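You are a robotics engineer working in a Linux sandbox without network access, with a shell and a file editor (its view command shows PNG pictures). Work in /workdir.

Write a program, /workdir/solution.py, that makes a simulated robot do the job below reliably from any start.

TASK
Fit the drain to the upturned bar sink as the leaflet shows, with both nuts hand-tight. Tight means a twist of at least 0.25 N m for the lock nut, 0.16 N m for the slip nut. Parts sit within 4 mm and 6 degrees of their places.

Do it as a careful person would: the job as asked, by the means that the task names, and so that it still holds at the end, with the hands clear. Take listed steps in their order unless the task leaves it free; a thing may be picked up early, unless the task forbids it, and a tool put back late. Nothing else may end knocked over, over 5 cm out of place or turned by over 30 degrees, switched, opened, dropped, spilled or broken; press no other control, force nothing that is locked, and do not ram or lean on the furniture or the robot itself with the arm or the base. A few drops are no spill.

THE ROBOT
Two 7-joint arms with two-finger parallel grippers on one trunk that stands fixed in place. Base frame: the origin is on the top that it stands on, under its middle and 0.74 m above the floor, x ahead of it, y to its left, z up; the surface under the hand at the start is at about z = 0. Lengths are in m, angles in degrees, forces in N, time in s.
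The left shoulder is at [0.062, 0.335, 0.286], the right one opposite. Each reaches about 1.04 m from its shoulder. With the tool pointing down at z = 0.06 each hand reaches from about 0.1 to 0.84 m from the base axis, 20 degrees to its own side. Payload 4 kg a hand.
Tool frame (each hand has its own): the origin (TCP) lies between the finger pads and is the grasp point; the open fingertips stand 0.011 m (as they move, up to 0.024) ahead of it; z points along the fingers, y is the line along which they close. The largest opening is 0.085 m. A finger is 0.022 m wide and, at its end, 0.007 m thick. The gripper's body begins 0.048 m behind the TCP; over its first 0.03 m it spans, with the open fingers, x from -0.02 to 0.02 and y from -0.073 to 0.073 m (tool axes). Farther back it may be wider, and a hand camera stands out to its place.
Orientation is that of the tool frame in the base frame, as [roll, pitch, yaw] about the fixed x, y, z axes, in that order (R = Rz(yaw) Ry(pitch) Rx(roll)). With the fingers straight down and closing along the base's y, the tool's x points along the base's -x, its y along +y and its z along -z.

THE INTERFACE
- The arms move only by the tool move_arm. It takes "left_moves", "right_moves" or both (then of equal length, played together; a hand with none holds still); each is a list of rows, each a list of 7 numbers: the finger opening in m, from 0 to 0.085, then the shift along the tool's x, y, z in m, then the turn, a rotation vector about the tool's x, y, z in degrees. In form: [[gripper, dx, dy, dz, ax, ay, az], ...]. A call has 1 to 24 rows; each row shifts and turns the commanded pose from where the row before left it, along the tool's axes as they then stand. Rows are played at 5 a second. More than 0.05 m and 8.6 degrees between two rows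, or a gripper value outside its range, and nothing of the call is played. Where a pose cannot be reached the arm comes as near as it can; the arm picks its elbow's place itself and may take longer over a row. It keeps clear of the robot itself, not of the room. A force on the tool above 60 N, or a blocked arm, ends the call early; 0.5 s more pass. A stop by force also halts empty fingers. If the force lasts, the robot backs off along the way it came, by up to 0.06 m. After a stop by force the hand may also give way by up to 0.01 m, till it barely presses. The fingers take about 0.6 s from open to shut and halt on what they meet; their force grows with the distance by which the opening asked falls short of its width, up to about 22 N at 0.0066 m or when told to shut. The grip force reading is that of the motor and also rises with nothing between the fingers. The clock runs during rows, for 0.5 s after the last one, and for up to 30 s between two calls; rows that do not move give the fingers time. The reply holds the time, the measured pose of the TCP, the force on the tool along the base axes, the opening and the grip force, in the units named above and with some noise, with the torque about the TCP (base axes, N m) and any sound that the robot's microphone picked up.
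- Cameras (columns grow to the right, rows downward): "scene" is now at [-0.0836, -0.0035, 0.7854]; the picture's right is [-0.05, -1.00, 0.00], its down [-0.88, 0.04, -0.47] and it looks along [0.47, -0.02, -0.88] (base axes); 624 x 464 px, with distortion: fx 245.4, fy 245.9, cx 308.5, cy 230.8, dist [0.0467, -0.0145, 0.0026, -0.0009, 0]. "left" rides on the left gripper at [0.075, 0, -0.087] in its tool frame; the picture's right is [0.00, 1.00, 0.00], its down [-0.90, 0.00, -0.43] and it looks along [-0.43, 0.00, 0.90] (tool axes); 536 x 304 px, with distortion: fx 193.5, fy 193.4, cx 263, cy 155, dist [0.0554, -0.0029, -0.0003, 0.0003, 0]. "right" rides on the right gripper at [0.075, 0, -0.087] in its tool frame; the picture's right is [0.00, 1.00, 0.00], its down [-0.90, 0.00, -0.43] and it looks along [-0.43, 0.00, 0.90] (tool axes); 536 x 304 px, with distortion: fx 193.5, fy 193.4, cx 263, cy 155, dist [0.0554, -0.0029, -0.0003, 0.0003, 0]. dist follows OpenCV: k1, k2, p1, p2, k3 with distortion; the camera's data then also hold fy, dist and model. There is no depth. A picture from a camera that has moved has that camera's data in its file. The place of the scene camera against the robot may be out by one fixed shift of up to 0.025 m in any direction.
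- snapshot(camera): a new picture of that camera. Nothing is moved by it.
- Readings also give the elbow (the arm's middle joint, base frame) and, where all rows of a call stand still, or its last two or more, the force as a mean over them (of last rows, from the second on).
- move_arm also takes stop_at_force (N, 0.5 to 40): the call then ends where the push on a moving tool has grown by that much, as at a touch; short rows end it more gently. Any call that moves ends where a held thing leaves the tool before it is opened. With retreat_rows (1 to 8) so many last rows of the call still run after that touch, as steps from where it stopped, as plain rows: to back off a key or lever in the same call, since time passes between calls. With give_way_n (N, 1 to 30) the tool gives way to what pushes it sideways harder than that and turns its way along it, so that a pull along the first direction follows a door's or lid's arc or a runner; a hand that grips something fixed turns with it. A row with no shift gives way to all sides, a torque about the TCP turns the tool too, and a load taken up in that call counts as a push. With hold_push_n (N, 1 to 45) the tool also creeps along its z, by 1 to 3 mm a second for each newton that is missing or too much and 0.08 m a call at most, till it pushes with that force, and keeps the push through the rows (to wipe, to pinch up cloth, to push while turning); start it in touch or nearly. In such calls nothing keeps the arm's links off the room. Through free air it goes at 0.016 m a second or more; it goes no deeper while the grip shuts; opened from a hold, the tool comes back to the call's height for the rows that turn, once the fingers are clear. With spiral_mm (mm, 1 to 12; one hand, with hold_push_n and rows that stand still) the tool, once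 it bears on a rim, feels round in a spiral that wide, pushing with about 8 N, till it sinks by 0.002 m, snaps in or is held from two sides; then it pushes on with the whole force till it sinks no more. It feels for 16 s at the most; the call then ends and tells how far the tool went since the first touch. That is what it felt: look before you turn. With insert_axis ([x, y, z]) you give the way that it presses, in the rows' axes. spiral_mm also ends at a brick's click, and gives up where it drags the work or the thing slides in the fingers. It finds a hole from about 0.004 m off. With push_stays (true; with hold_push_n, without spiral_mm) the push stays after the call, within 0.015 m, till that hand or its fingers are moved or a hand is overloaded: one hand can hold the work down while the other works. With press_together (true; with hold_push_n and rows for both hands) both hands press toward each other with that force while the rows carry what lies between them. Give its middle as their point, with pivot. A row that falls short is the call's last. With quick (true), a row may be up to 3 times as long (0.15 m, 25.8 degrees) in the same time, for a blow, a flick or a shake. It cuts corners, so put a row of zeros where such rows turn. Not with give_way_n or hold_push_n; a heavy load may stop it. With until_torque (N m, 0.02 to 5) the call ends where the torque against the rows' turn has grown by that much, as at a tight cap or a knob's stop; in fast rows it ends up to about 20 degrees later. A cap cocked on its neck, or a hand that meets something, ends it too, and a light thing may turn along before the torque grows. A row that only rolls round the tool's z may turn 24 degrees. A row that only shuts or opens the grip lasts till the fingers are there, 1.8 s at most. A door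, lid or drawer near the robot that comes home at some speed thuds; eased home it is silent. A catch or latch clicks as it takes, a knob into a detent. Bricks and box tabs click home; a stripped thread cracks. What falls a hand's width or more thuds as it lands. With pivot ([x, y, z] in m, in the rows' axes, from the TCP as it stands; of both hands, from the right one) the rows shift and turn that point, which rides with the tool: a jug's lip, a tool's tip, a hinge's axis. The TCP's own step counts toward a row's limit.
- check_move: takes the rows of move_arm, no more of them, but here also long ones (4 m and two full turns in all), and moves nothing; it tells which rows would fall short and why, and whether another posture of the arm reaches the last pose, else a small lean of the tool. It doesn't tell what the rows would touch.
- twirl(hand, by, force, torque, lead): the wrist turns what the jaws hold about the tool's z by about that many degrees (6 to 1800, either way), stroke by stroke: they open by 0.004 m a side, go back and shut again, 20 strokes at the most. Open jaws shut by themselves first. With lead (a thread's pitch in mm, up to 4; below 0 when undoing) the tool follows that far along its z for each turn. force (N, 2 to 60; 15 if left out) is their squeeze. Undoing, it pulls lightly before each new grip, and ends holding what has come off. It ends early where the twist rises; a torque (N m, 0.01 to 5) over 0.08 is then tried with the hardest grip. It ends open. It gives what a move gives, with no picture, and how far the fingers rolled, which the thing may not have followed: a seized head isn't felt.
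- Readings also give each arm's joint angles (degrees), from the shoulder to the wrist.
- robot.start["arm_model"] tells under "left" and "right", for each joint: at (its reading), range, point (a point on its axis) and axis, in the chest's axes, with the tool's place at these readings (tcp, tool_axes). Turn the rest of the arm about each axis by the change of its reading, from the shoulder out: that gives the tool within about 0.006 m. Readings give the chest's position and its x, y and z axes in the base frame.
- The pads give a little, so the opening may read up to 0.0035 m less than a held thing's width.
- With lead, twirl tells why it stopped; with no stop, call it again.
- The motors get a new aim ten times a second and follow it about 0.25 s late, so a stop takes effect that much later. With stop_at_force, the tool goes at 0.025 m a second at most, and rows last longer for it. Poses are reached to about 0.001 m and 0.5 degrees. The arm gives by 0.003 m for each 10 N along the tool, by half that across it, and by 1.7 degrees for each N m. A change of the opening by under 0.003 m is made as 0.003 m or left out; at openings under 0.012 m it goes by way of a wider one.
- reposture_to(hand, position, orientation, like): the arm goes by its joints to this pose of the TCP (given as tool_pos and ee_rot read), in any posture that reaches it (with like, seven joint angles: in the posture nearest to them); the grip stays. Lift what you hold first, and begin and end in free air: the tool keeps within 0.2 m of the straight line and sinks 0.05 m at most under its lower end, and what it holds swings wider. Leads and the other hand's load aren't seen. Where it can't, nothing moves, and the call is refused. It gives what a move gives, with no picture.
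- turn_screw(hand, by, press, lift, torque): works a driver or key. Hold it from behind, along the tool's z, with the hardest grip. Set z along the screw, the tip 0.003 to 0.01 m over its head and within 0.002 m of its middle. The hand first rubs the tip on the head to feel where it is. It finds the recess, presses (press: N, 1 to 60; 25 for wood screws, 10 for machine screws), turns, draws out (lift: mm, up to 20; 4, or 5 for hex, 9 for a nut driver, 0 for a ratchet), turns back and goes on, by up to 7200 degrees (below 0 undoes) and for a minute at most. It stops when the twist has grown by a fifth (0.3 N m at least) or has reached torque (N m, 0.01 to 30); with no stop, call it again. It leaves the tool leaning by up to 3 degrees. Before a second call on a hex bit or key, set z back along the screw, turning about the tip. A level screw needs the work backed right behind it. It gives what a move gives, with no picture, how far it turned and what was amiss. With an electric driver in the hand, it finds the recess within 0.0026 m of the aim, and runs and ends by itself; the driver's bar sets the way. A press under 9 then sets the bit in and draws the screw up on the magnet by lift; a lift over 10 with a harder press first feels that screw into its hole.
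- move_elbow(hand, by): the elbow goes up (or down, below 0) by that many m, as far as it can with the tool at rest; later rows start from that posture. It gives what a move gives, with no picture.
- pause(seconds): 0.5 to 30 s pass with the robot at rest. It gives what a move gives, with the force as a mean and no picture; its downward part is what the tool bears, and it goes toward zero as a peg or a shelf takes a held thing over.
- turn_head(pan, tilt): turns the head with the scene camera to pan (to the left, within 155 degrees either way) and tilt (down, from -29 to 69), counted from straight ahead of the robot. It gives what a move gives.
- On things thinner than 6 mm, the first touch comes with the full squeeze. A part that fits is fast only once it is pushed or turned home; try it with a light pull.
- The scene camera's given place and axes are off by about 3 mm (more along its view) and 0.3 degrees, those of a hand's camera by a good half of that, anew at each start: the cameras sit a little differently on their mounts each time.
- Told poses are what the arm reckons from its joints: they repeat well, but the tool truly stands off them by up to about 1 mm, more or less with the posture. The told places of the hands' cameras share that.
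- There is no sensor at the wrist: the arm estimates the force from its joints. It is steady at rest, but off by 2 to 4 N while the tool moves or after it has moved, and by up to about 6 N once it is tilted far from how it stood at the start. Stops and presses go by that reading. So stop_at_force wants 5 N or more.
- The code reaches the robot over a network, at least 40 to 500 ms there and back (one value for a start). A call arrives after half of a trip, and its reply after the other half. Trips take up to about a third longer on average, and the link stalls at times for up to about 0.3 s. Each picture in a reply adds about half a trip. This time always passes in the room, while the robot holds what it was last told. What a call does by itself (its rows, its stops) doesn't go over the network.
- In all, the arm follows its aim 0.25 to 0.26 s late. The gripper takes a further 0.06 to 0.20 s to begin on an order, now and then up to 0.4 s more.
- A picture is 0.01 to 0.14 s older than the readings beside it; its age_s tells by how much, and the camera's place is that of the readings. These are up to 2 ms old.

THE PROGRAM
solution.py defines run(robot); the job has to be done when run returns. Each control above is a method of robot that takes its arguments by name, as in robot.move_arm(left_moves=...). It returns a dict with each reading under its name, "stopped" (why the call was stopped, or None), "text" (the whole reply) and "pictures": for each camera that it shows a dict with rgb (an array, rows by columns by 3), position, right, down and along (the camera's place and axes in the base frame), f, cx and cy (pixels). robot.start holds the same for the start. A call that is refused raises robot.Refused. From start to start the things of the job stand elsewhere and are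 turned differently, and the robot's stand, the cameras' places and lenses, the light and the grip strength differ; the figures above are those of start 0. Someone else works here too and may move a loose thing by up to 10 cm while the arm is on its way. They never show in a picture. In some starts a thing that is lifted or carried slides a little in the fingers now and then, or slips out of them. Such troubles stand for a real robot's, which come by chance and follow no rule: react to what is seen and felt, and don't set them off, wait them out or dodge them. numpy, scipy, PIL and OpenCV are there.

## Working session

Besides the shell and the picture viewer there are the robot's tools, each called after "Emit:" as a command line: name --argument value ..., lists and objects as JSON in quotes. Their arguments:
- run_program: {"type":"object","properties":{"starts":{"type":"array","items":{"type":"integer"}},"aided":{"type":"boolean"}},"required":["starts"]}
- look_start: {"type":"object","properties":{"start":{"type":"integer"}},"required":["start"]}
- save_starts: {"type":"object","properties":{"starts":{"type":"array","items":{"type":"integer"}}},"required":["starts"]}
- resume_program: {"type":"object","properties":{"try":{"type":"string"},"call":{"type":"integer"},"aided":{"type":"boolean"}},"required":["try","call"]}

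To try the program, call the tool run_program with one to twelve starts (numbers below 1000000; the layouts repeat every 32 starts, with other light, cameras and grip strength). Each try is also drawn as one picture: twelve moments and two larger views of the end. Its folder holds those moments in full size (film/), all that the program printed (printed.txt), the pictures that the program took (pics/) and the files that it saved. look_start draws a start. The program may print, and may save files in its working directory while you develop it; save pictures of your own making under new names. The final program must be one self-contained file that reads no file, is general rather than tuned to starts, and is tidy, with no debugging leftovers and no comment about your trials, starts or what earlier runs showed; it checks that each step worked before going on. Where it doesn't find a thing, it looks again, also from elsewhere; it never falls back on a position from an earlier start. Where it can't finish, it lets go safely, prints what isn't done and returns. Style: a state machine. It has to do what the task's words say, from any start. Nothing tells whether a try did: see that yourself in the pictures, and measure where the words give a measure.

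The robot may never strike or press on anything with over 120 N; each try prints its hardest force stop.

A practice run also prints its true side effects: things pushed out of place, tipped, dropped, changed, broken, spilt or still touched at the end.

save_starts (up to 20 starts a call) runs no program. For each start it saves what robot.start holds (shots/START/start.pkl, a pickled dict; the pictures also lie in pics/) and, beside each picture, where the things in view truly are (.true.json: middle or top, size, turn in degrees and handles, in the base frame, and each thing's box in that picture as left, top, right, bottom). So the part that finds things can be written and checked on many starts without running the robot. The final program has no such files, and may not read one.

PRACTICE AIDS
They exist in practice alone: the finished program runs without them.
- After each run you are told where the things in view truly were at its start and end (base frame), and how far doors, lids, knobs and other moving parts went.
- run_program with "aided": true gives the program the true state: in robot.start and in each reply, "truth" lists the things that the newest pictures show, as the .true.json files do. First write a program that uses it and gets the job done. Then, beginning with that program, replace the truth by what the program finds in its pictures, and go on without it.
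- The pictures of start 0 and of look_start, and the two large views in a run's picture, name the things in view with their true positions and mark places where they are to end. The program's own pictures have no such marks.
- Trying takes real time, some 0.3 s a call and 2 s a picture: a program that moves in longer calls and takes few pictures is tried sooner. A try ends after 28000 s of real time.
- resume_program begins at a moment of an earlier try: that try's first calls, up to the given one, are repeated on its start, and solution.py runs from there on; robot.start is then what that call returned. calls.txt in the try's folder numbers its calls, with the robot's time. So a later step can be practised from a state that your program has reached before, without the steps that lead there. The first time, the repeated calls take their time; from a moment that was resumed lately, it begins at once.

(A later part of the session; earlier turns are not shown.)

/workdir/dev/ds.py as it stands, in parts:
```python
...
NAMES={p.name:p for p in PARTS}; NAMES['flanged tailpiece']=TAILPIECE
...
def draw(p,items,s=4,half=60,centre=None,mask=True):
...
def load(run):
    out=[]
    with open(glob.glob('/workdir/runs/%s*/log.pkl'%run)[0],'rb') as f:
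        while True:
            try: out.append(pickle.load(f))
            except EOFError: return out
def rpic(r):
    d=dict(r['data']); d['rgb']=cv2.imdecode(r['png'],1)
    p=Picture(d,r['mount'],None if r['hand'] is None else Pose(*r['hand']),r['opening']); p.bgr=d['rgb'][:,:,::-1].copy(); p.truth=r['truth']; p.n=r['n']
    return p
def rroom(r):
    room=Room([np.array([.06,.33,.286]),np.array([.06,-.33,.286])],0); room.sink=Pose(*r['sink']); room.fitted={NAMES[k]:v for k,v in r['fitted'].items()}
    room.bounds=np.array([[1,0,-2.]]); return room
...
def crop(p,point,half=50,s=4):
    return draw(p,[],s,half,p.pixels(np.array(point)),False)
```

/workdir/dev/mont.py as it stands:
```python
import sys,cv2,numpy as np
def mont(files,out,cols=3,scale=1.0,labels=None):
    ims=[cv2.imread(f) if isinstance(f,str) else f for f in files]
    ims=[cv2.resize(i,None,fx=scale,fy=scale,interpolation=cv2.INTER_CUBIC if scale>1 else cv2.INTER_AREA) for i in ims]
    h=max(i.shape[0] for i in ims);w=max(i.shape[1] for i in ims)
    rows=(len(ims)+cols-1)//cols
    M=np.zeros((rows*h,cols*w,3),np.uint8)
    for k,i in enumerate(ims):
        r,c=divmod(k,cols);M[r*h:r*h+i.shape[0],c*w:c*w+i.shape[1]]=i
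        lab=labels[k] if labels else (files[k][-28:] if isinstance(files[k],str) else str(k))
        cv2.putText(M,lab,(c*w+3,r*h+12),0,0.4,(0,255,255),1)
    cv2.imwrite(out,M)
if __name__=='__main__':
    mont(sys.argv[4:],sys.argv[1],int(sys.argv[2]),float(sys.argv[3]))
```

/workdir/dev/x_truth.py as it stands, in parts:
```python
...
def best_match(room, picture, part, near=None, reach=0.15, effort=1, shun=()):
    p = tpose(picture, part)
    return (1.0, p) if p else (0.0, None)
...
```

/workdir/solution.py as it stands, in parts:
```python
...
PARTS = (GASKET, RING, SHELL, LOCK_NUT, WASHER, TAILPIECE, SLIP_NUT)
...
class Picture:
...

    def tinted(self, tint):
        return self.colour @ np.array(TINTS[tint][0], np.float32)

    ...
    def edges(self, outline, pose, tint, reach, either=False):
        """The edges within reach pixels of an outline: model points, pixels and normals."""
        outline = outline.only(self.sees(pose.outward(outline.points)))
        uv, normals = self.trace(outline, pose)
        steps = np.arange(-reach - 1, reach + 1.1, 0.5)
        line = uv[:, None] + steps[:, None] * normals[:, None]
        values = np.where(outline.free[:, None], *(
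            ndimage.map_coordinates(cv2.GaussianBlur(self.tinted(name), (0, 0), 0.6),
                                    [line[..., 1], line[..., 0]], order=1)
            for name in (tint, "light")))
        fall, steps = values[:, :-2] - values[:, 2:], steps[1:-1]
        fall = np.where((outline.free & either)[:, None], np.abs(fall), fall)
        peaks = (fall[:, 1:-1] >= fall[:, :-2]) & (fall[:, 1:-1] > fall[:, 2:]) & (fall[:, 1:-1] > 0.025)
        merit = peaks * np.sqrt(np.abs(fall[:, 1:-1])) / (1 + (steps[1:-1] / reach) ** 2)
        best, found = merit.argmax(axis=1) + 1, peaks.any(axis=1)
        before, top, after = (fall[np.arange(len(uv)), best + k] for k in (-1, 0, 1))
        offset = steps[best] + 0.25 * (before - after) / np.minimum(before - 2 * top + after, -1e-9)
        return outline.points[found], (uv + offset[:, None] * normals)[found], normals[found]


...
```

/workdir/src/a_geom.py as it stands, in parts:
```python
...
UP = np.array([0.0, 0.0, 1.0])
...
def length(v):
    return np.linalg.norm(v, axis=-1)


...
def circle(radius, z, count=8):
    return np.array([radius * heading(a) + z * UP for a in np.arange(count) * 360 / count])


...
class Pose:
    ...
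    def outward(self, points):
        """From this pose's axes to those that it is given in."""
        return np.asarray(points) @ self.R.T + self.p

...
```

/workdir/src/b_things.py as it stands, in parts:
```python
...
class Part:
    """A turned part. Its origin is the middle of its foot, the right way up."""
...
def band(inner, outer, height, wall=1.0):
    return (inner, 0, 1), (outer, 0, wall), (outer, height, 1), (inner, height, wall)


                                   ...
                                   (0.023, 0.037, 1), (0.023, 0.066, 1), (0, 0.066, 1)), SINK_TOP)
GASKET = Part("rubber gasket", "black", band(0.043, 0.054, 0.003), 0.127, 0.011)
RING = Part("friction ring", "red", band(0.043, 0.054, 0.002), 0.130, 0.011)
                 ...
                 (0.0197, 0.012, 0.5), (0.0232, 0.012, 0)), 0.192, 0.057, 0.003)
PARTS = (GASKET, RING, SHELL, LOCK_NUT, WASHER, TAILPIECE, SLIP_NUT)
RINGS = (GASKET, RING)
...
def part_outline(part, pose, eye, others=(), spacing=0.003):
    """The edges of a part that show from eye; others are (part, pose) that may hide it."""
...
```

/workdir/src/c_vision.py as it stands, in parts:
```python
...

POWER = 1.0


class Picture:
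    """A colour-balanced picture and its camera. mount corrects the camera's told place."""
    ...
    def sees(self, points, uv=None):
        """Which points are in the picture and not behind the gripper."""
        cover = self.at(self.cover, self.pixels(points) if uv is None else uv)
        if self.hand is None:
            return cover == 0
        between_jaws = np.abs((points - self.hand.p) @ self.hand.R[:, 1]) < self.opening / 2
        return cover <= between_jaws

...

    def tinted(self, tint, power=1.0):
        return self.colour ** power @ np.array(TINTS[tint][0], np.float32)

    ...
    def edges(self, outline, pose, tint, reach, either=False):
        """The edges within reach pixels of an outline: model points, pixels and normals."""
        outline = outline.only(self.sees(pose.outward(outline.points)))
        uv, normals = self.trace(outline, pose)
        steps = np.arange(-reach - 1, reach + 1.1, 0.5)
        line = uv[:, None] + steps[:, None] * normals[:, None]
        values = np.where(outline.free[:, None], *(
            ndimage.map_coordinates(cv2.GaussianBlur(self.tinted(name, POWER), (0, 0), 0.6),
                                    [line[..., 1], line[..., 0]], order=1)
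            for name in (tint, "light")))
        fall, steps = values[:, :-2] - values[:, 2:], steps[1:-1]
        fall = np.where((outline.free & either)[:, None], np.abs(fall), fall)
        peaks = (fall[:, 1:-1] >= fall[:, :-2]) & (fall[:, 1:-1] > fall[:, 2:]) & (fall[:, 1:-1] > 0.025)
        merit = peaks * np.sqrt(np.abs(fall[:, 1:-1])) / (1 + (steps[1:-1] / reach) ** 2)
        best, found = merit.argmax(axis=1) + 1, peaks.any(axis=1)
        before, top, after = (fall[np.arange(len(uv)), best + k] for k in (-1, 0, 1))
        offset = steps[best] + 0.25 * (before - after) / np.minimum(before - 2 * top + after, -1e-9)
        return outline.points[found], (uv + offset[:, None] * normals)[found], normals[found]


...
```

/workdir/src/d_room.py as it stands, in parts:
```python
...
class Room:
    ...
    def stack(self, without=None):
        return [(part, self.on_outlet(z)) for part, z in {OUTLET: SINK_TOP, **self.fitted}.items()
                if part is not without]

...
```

```bash
cd /workdir; python3 - <<'E'
import re
s=open('src/b_things.py').read()
a=s.index('GASKET = Part('); b=s.index('PARTS = (')
s=s[:a]+'''GASKET = Part("rubber gasket", "black", band(0.043, 0.0538, 0.003), 0.127, 0.011)
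RING = Part("friction ring", "red", band(0.043, 0.054, 0.002), 0.130, 0.011)
SHELL = Part("lock shell", "bright",
             ((0.049, 0, 1), (0.053, 0, 1), (0.053, 0.004, 1), (0.0287, 0.0335, 0.6),
              (0.0287, 0.042, 1), (0.024, 0.042, 0), (0.024, 0.0335, 0)), 0.132, 0.057, 0.033)
LOCK_NUT = Part("lock nut", "brass", band(0.0242, 0.027, 0.009, 0.5), 0.183, 0.057, 0.0015)
WASHER = Part("tailpiece washer", "blue",
              ((0.0152, 0, 1), (0.0166, 0, 0.8), (0.0166, 0.002, 1), (0.0222, 0.002, 0.8),
               (0.0222, 0.0035, 1), (0.0166, 0.0035, 0.8), (0.0166, 0.0115, 1),
               (0.0152, 0.0115, 0.8)), 0.191, 0.034, 0.005)
TAILPIECE = Part("tailpiece", "bright",
                 ((0.0164, 0, 1), (0.022, 0, 0.6), (0.022, 0.002, 0.6), (0.0185, 0.002, 0.6),
                  (0.0185, 0.076, 1), (0.0164, 0.076, 0.2)), 0.195, 0.037, 0.045)
SLIP_NUT = Part("slip nut", "bright",
                ((0.0232, 0, 1), (0.0263, 0, 0), (0.0263, 0.015, 1), (0.02, 0.015, 0),
                 (0.02, 0.012, 0.5), (0.0232, 0.012, 0)), 0.192, 0.057, 0.003)
'''+s[b:]
open('src/b_things.py','w').write(s)
s=open('src/c_vision.py').read()
s=s.replace('''POWER = 1.0


''','').replace('self.tinted(name, POWER)','self.tinted(name)').replace('''    def tinted(self, tint, power=1.0):
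        return self.colour ** power @''','''    def tinted(self, tint):
        return self.colour @''')
open('src/c_vision.py','w').write(s)
E
cat > dev/t.py <<'E'
from ds import *
L={r['n']:r for r in load('022_start7')}
ims=[];lab=[]
for n,part in [(109,SHELL),(113,SHELL),(151,LOCK_NUT),(156,LOCK_NUT),(233,WASHER),(265,WASHER),(332,TAILPIECE),(344,TAILPIECE),(401,SLIP_NUT),(419,SLIP_NUT),(289,WASHER),(299,WASHER),(179,LOCK_NUT),(282,WASHER),(383,TAILPIECE),(429,SLIP_NUT),(193,LOCK_NUT),(322,WASHER),(396,TAILPIECE),(442,SLIP_NUT)]:
    r=L[n];p=rpic(r);t=r['truth'].get(part.name)
    ims.append(crop(p,t['centre'],55,3));lab.append('%d %s'%(n,r['state']))
mont(ims,'dev/m.png',5,1,lab)
E
python3 dev/t.py
```

```text
(no output)
```

View /workdir/dev/m.png

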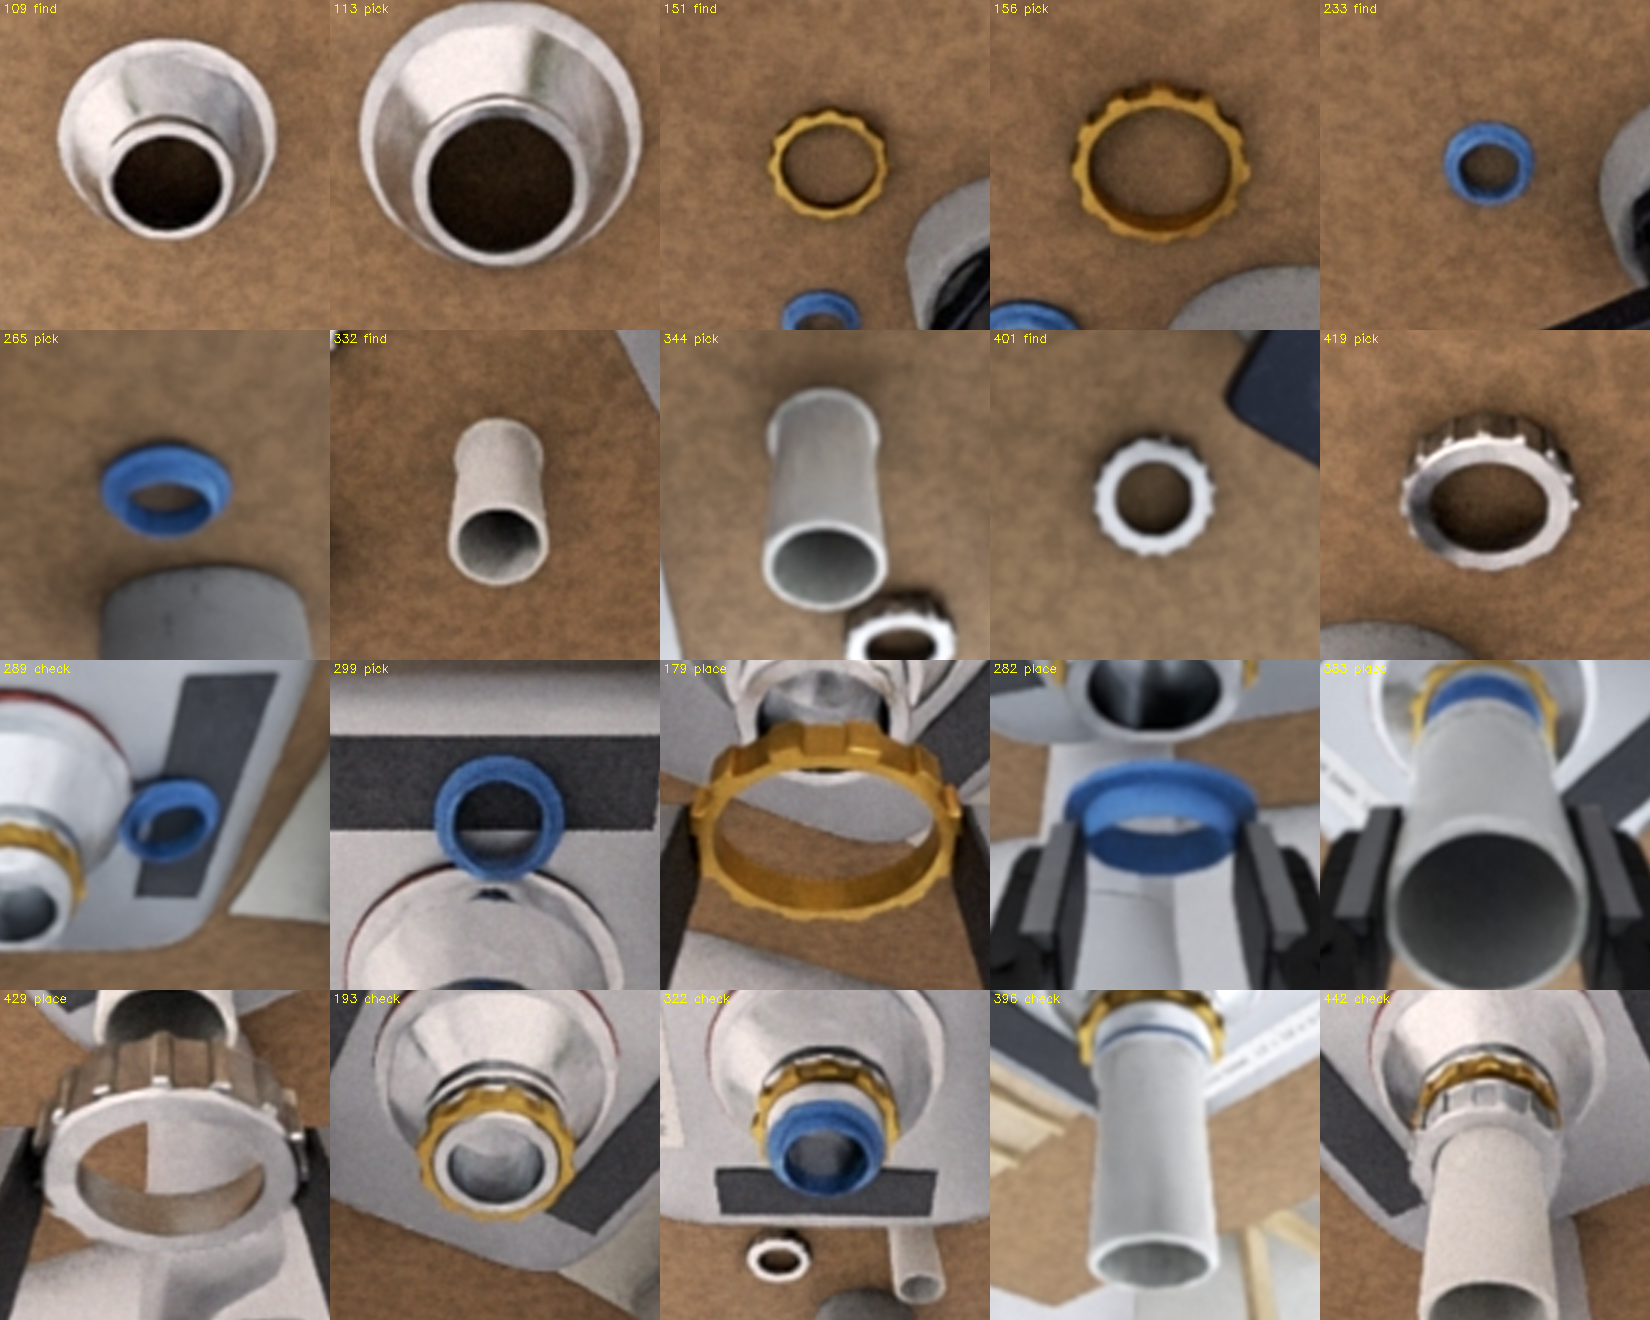

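```bash
cd /workdir; cat > dev/bench.py <<'E'
# true and false matches in logged hand pictures
from ds import *
import sys
from multiprocessing import Pool
runs=sys.argv[2:]; effort=int(sys.argv[1])
recs=[(run,r) for run in runs for r in load(run) if r['hand'] is not None and r['state'] in('find','pick','check') and r['sink'] is not None and r['truth']]
def one(a):
    run,r=a; p=rpic(r); room=rroom(r); out=[]
    centre=p.camera.p+p.camera.R[:,2]*(p.camera.p[2]/-p.camera.R[2,2])
    for part in PARTS:
        if part in room.fitted or (r['load'] and r['part']==part.name): continue
        if effort>1 and PARTS.index(part)>PARTS.index(NAMES[r['part']])+1 and part not in (TAILPIECE,SLIP_NUT): continue
        t=r['truth'].get(part.name)
        t0=time.time()
        tm=None
        if t and length((np.array(t['centre'])-centre)[:2])<0.2:
            m,pose=best_match(room,p,part,np.array(t['centre']),0.03,effort)
            tm=(round(float(m),2), None if pose is None else round(1000*length(pose.outward(part.height/2*UP)-t['centre']),1), round(float(length(p.camera.p-t['centre'])),2), round(float(p.sees(np.array(t['centre'])+circle(part.radius,0)).mean()),2))
        m,pose=best_match(room,p,part,centre,0.25 if effort<3 else 0.18,effort,[np.array(t['centre'])] if t else [])
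        out.append((run,r['n'],part.name,tm,round(float(m),2),None if pose is None else (pose.p,pose.R),time.time()-t0))
    return out
if __name__=='__main__':
    with Pool(2) as P: R=[x for o in P.map(one,recs[::1 if effort==1 else 3]) for x in o]
    pickle.dump(R,open('/tmp/bench%d.pkl'%effort,'wb'))
    for part in PARTS:
        X=[x for x in R if x[2]==part.name]
        print(part.name,'time %.1f'%np.mean([x[6] for x in X]))
        print('  true',sorted([x[3] for x in X if x[3]],key=lambda t:t[0])[:14])
        print('  false',sorted([(x[4],x[0][-2:],x[1]) for x in X])[::-1][:10])
E
export OMP_NUM_THREADS=1 OPENBLAS_NUM_THREADS=1; time python3 dev/bench.py 1 022_start7 022_start2 021_start1
```

```text
rubber gasket time 0.4
  true [(0.9, np.float64(0.9), 0.22, 1.0), (0.92, np.float64(1.8), 0.22, 1.0), (0.96, np.float64(1.5), 0.2, 1.0), (0.98, np.float64(0.9), 0.27, 1.0), (0.98, np.float64(0.9), 0.27, 1.0), (0.98, np.float64(1.2), 0.2, 0.88)]
  false [(0.39, 't7', 64), (0.38, 't7', 20), (0.31, 't7', 39), (0.31, 't7', 29), (0.31, 't2', 83), (0.31, 't2', 28), (0.28, 't7', 24), (0.28, 't2', 50), (0.28, 't2', 23), (0.2, 't2', 46)]
friction ring time 0.3
  true [(0.83, np.float64(21.6), 0.26, 0.38), (0.92, np.float64(3.1), 0.22, 1.0), (0.98, np.float64(0.8), 0.29, 1.0), (0.98, np.float64(2.2), 0.3, 0.75), (0.98, np.float64(1.6), 0.27, 1.0), (0.98, np.float64(1.2), 0.2, 1.0), (0.98, np.float64(2.1), 0.31, 0.75), (0.98, np.float64(1.8), 0.27, 1.0), (0.98, np.float64(1.4), 0.2, 0.88), (0.98, np.float64(3.1), 0.22, 1.0)]
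  false [(0.0, 't7', 98), (0.0, 't7', 72), (0.0, 't7', 68), (0.0, 't7', 64), (0.0, 't7', 39), (0.0, 't7', 34), (0.0, 't7', 29), (0.0, 't7', 24), (0.0, 't7', 20), (0.0, 't2', 116)]
lock shell time 0.3
  true [(0.71, np.float64(6.0), 0.2, 1.0), (0.77, np.float64(6.5), 0.2, 1.0), (0.88, np.float64(1.7), 0.21, 1.0), (0.88, np.float64(1.7), 0.27, 1.0), (0.89, np.float64(2.1), 0.27, 1.0), (0.91, np.float64(0.5), 0.21, 1.0)]
  false [(0.87, 't7', 139), (0.48, 't7', 64), (0.44, 't2', 83), (0.41, 't2', 46), (0.41, 't2', 19), (0.38, 't2', 116), (0.37, 't7', 98), (0.37, 't7', 20), (0.36, 't2', 164), (0.36, 't2', 55)]
lock nut time 0.3
  true [(0.0, None, 0.22, 1.0), (0.0, None, 0.21, 1.0), (0.81, np.float64(2.5), 0.29, 1.0), (0.85, np.float64(1.0), 0.28, 1.0), (0.86, np.float64(1.5), 0.19, 1.0), (0.87, np.float64(0.8), 0.29, 1.0), (0.88, np.float64(1.6), 0.19, 1.0), (0.91, np.float64(1.5), 0.19, 1.0)]
  false [(0.0, 't7', 193), (0.0, 't7', 169), (0.0, 't7', 165), (0.0, 't7', 156), (0.0, 't7', 151), (0.0, 't7', 139), (0.0, 't7', 113), (0.0, 't7', 109), (0.0, 't7', 98), (0.0, 't7', 72)]
tailpiece washer time 0.2
  true [(0.0, None, 0.22, 1.0), (0.0, None, 0.21, 1.0), (0.94, np.float64(1.6), 0.28, 1.0), (0.94, np.float64(1.6), 0.36, 1.0), (0.95, np.float64(1.3), 0.34, 1.0), (0.96, np.float64(1.4), 0.25, 1.0), (0.97, np.float64(1.1), 0.34, 1.0), (0.97, np.float64(1.3), 0.2, 1.0), (0.97, np.float64(2.5), 0.2, 1.0), (0.97, np.float64(1.7), 0.27, 1.0), (0.97, np.float64(1.2), 0.28, 1.0), (0.98, np.float64(0.9), 0.2, 1.0), (0.99, np.float64(1.9), 0.28, 1.0)]
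  false [(0.33, 't7', 322), (0.0, 't7', 299), (0.0, 't7', 289), (0.0, 't7', 265), (0.0, 't7', 256), (0.0, 't7', 251), (0.0, 't7', 247), (0.0, 't7', 233), (0.0, 't7', 193), (0.0, 't7', 169)]
tailpiece time 0.3
  true [(0.0, None, 0.45, 1.0), (0.36, np.float64(18.4), 0.49, 1.0), (0.39, np.float64(70.2), 0.19, 1.0), (0.46, np.float64(2.0), 0.46, 1.0), (0.6, np.float64(2.6), 0.45, 1.0), (0.69, np.float64(2.6), 0.32, 1.0), (0.82, np.float64(1.2), 0.26, 1.0), (0.82, np.float64(1.0), 0.22, 0.88), (0.86, np.float64(0.8), 0.31, 1.0), (0.91, np.float64(0.8), 0.21, 1.0), (0.94, np.float64(1.5), 0.26, 1.0), (0.96, np.float64(1.2), 0.21, 1.0), (0.96, np.float64(1.1), 0.25, 1.0), (0.96, np.float64(1.1), 0.2, 1.0)]
  false [(0.73, 't7', 299), (0.73, 't2', 46), (0.71, 't7', 64), (0.7, 't2', 28), (0.69, 't2', 203), (0.69, 't2', 23), (0.68, 't7', 247), (0.68, 't7', 193), (0.68, 't7', 98), (0.68, 't2', 50)]
slip nut time 0.3
  true [(0.0, None, 0.4, 1.0), (0.0, None, 0.21, 1.0), (0.0, None, 0.48, 1.0), (0.0, None, 0.21, 1.0), (0.0, None, 0.21, 1.0), (0.0, None, 0.22, 1.0), (0.0, None, 0.22, 1.0), (0.0, None, 0.22, 1.0), (0.0, None, 0.22, 1.0), (0.0, None, 0.22, 1.0), (0.0, None, 0.22, 1.0), (0.0, None, 0.22, 1.0), (0.0, None, 0.22, 1.0), (0.0, None, 0.22, 1.0)]
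  false [(0.98, 't7', 371), (0.98, 't7', 299), (0.98, 't7', 29), (0.98, 't2', 83), (0.97, 't7', 367), (0.97, 't2', 644), (0.97, 't2', 276), (0.97, 't2', 164), (0.97, 't2', 116), (0.96, 't7', 344)]
real	0m41.327s
user	1m16.582s
sys	0m1.750s
```

```bash
cd /workdir; cat > dev/showfalse.py <<'E'
from ds import *
R=pickle.load(open('/tmp/bench%s.pkl'%sys.argv[1],'rb'))
logs={}
ims=[];lab=[]
for name in sys.argv[2:]:
    part=globals()[name]
    X=sorted([x for x in R if x[2]==part.name and x[5] is not None],key=lambda x:-x[4])[:24//len(sys.argv[2:])]
    for x in X:
        if x[0] not in logs: logs[x[0]]={r['n']:r for r in load(x[0])}
        r=logs[x[0]][x[1]];p=rpic(r);pose=Pose(*x[5]);room=rroom(r)
        ims.append(draw(p,[(part_outline(part,pose,p.camera.p,room.stack(without=part)),pose)],3,45,None,False));lab.append('%s %d m%.2f z%.3f'%(x[0][-2:],x[1],x[4],pose.p[2]))
mont(ims,'dev/m.png',6,1,lab)
E
python3 dev/showfalse.py 1 TAILPIECE SLIP_NUT
```

```text
(no output)
```

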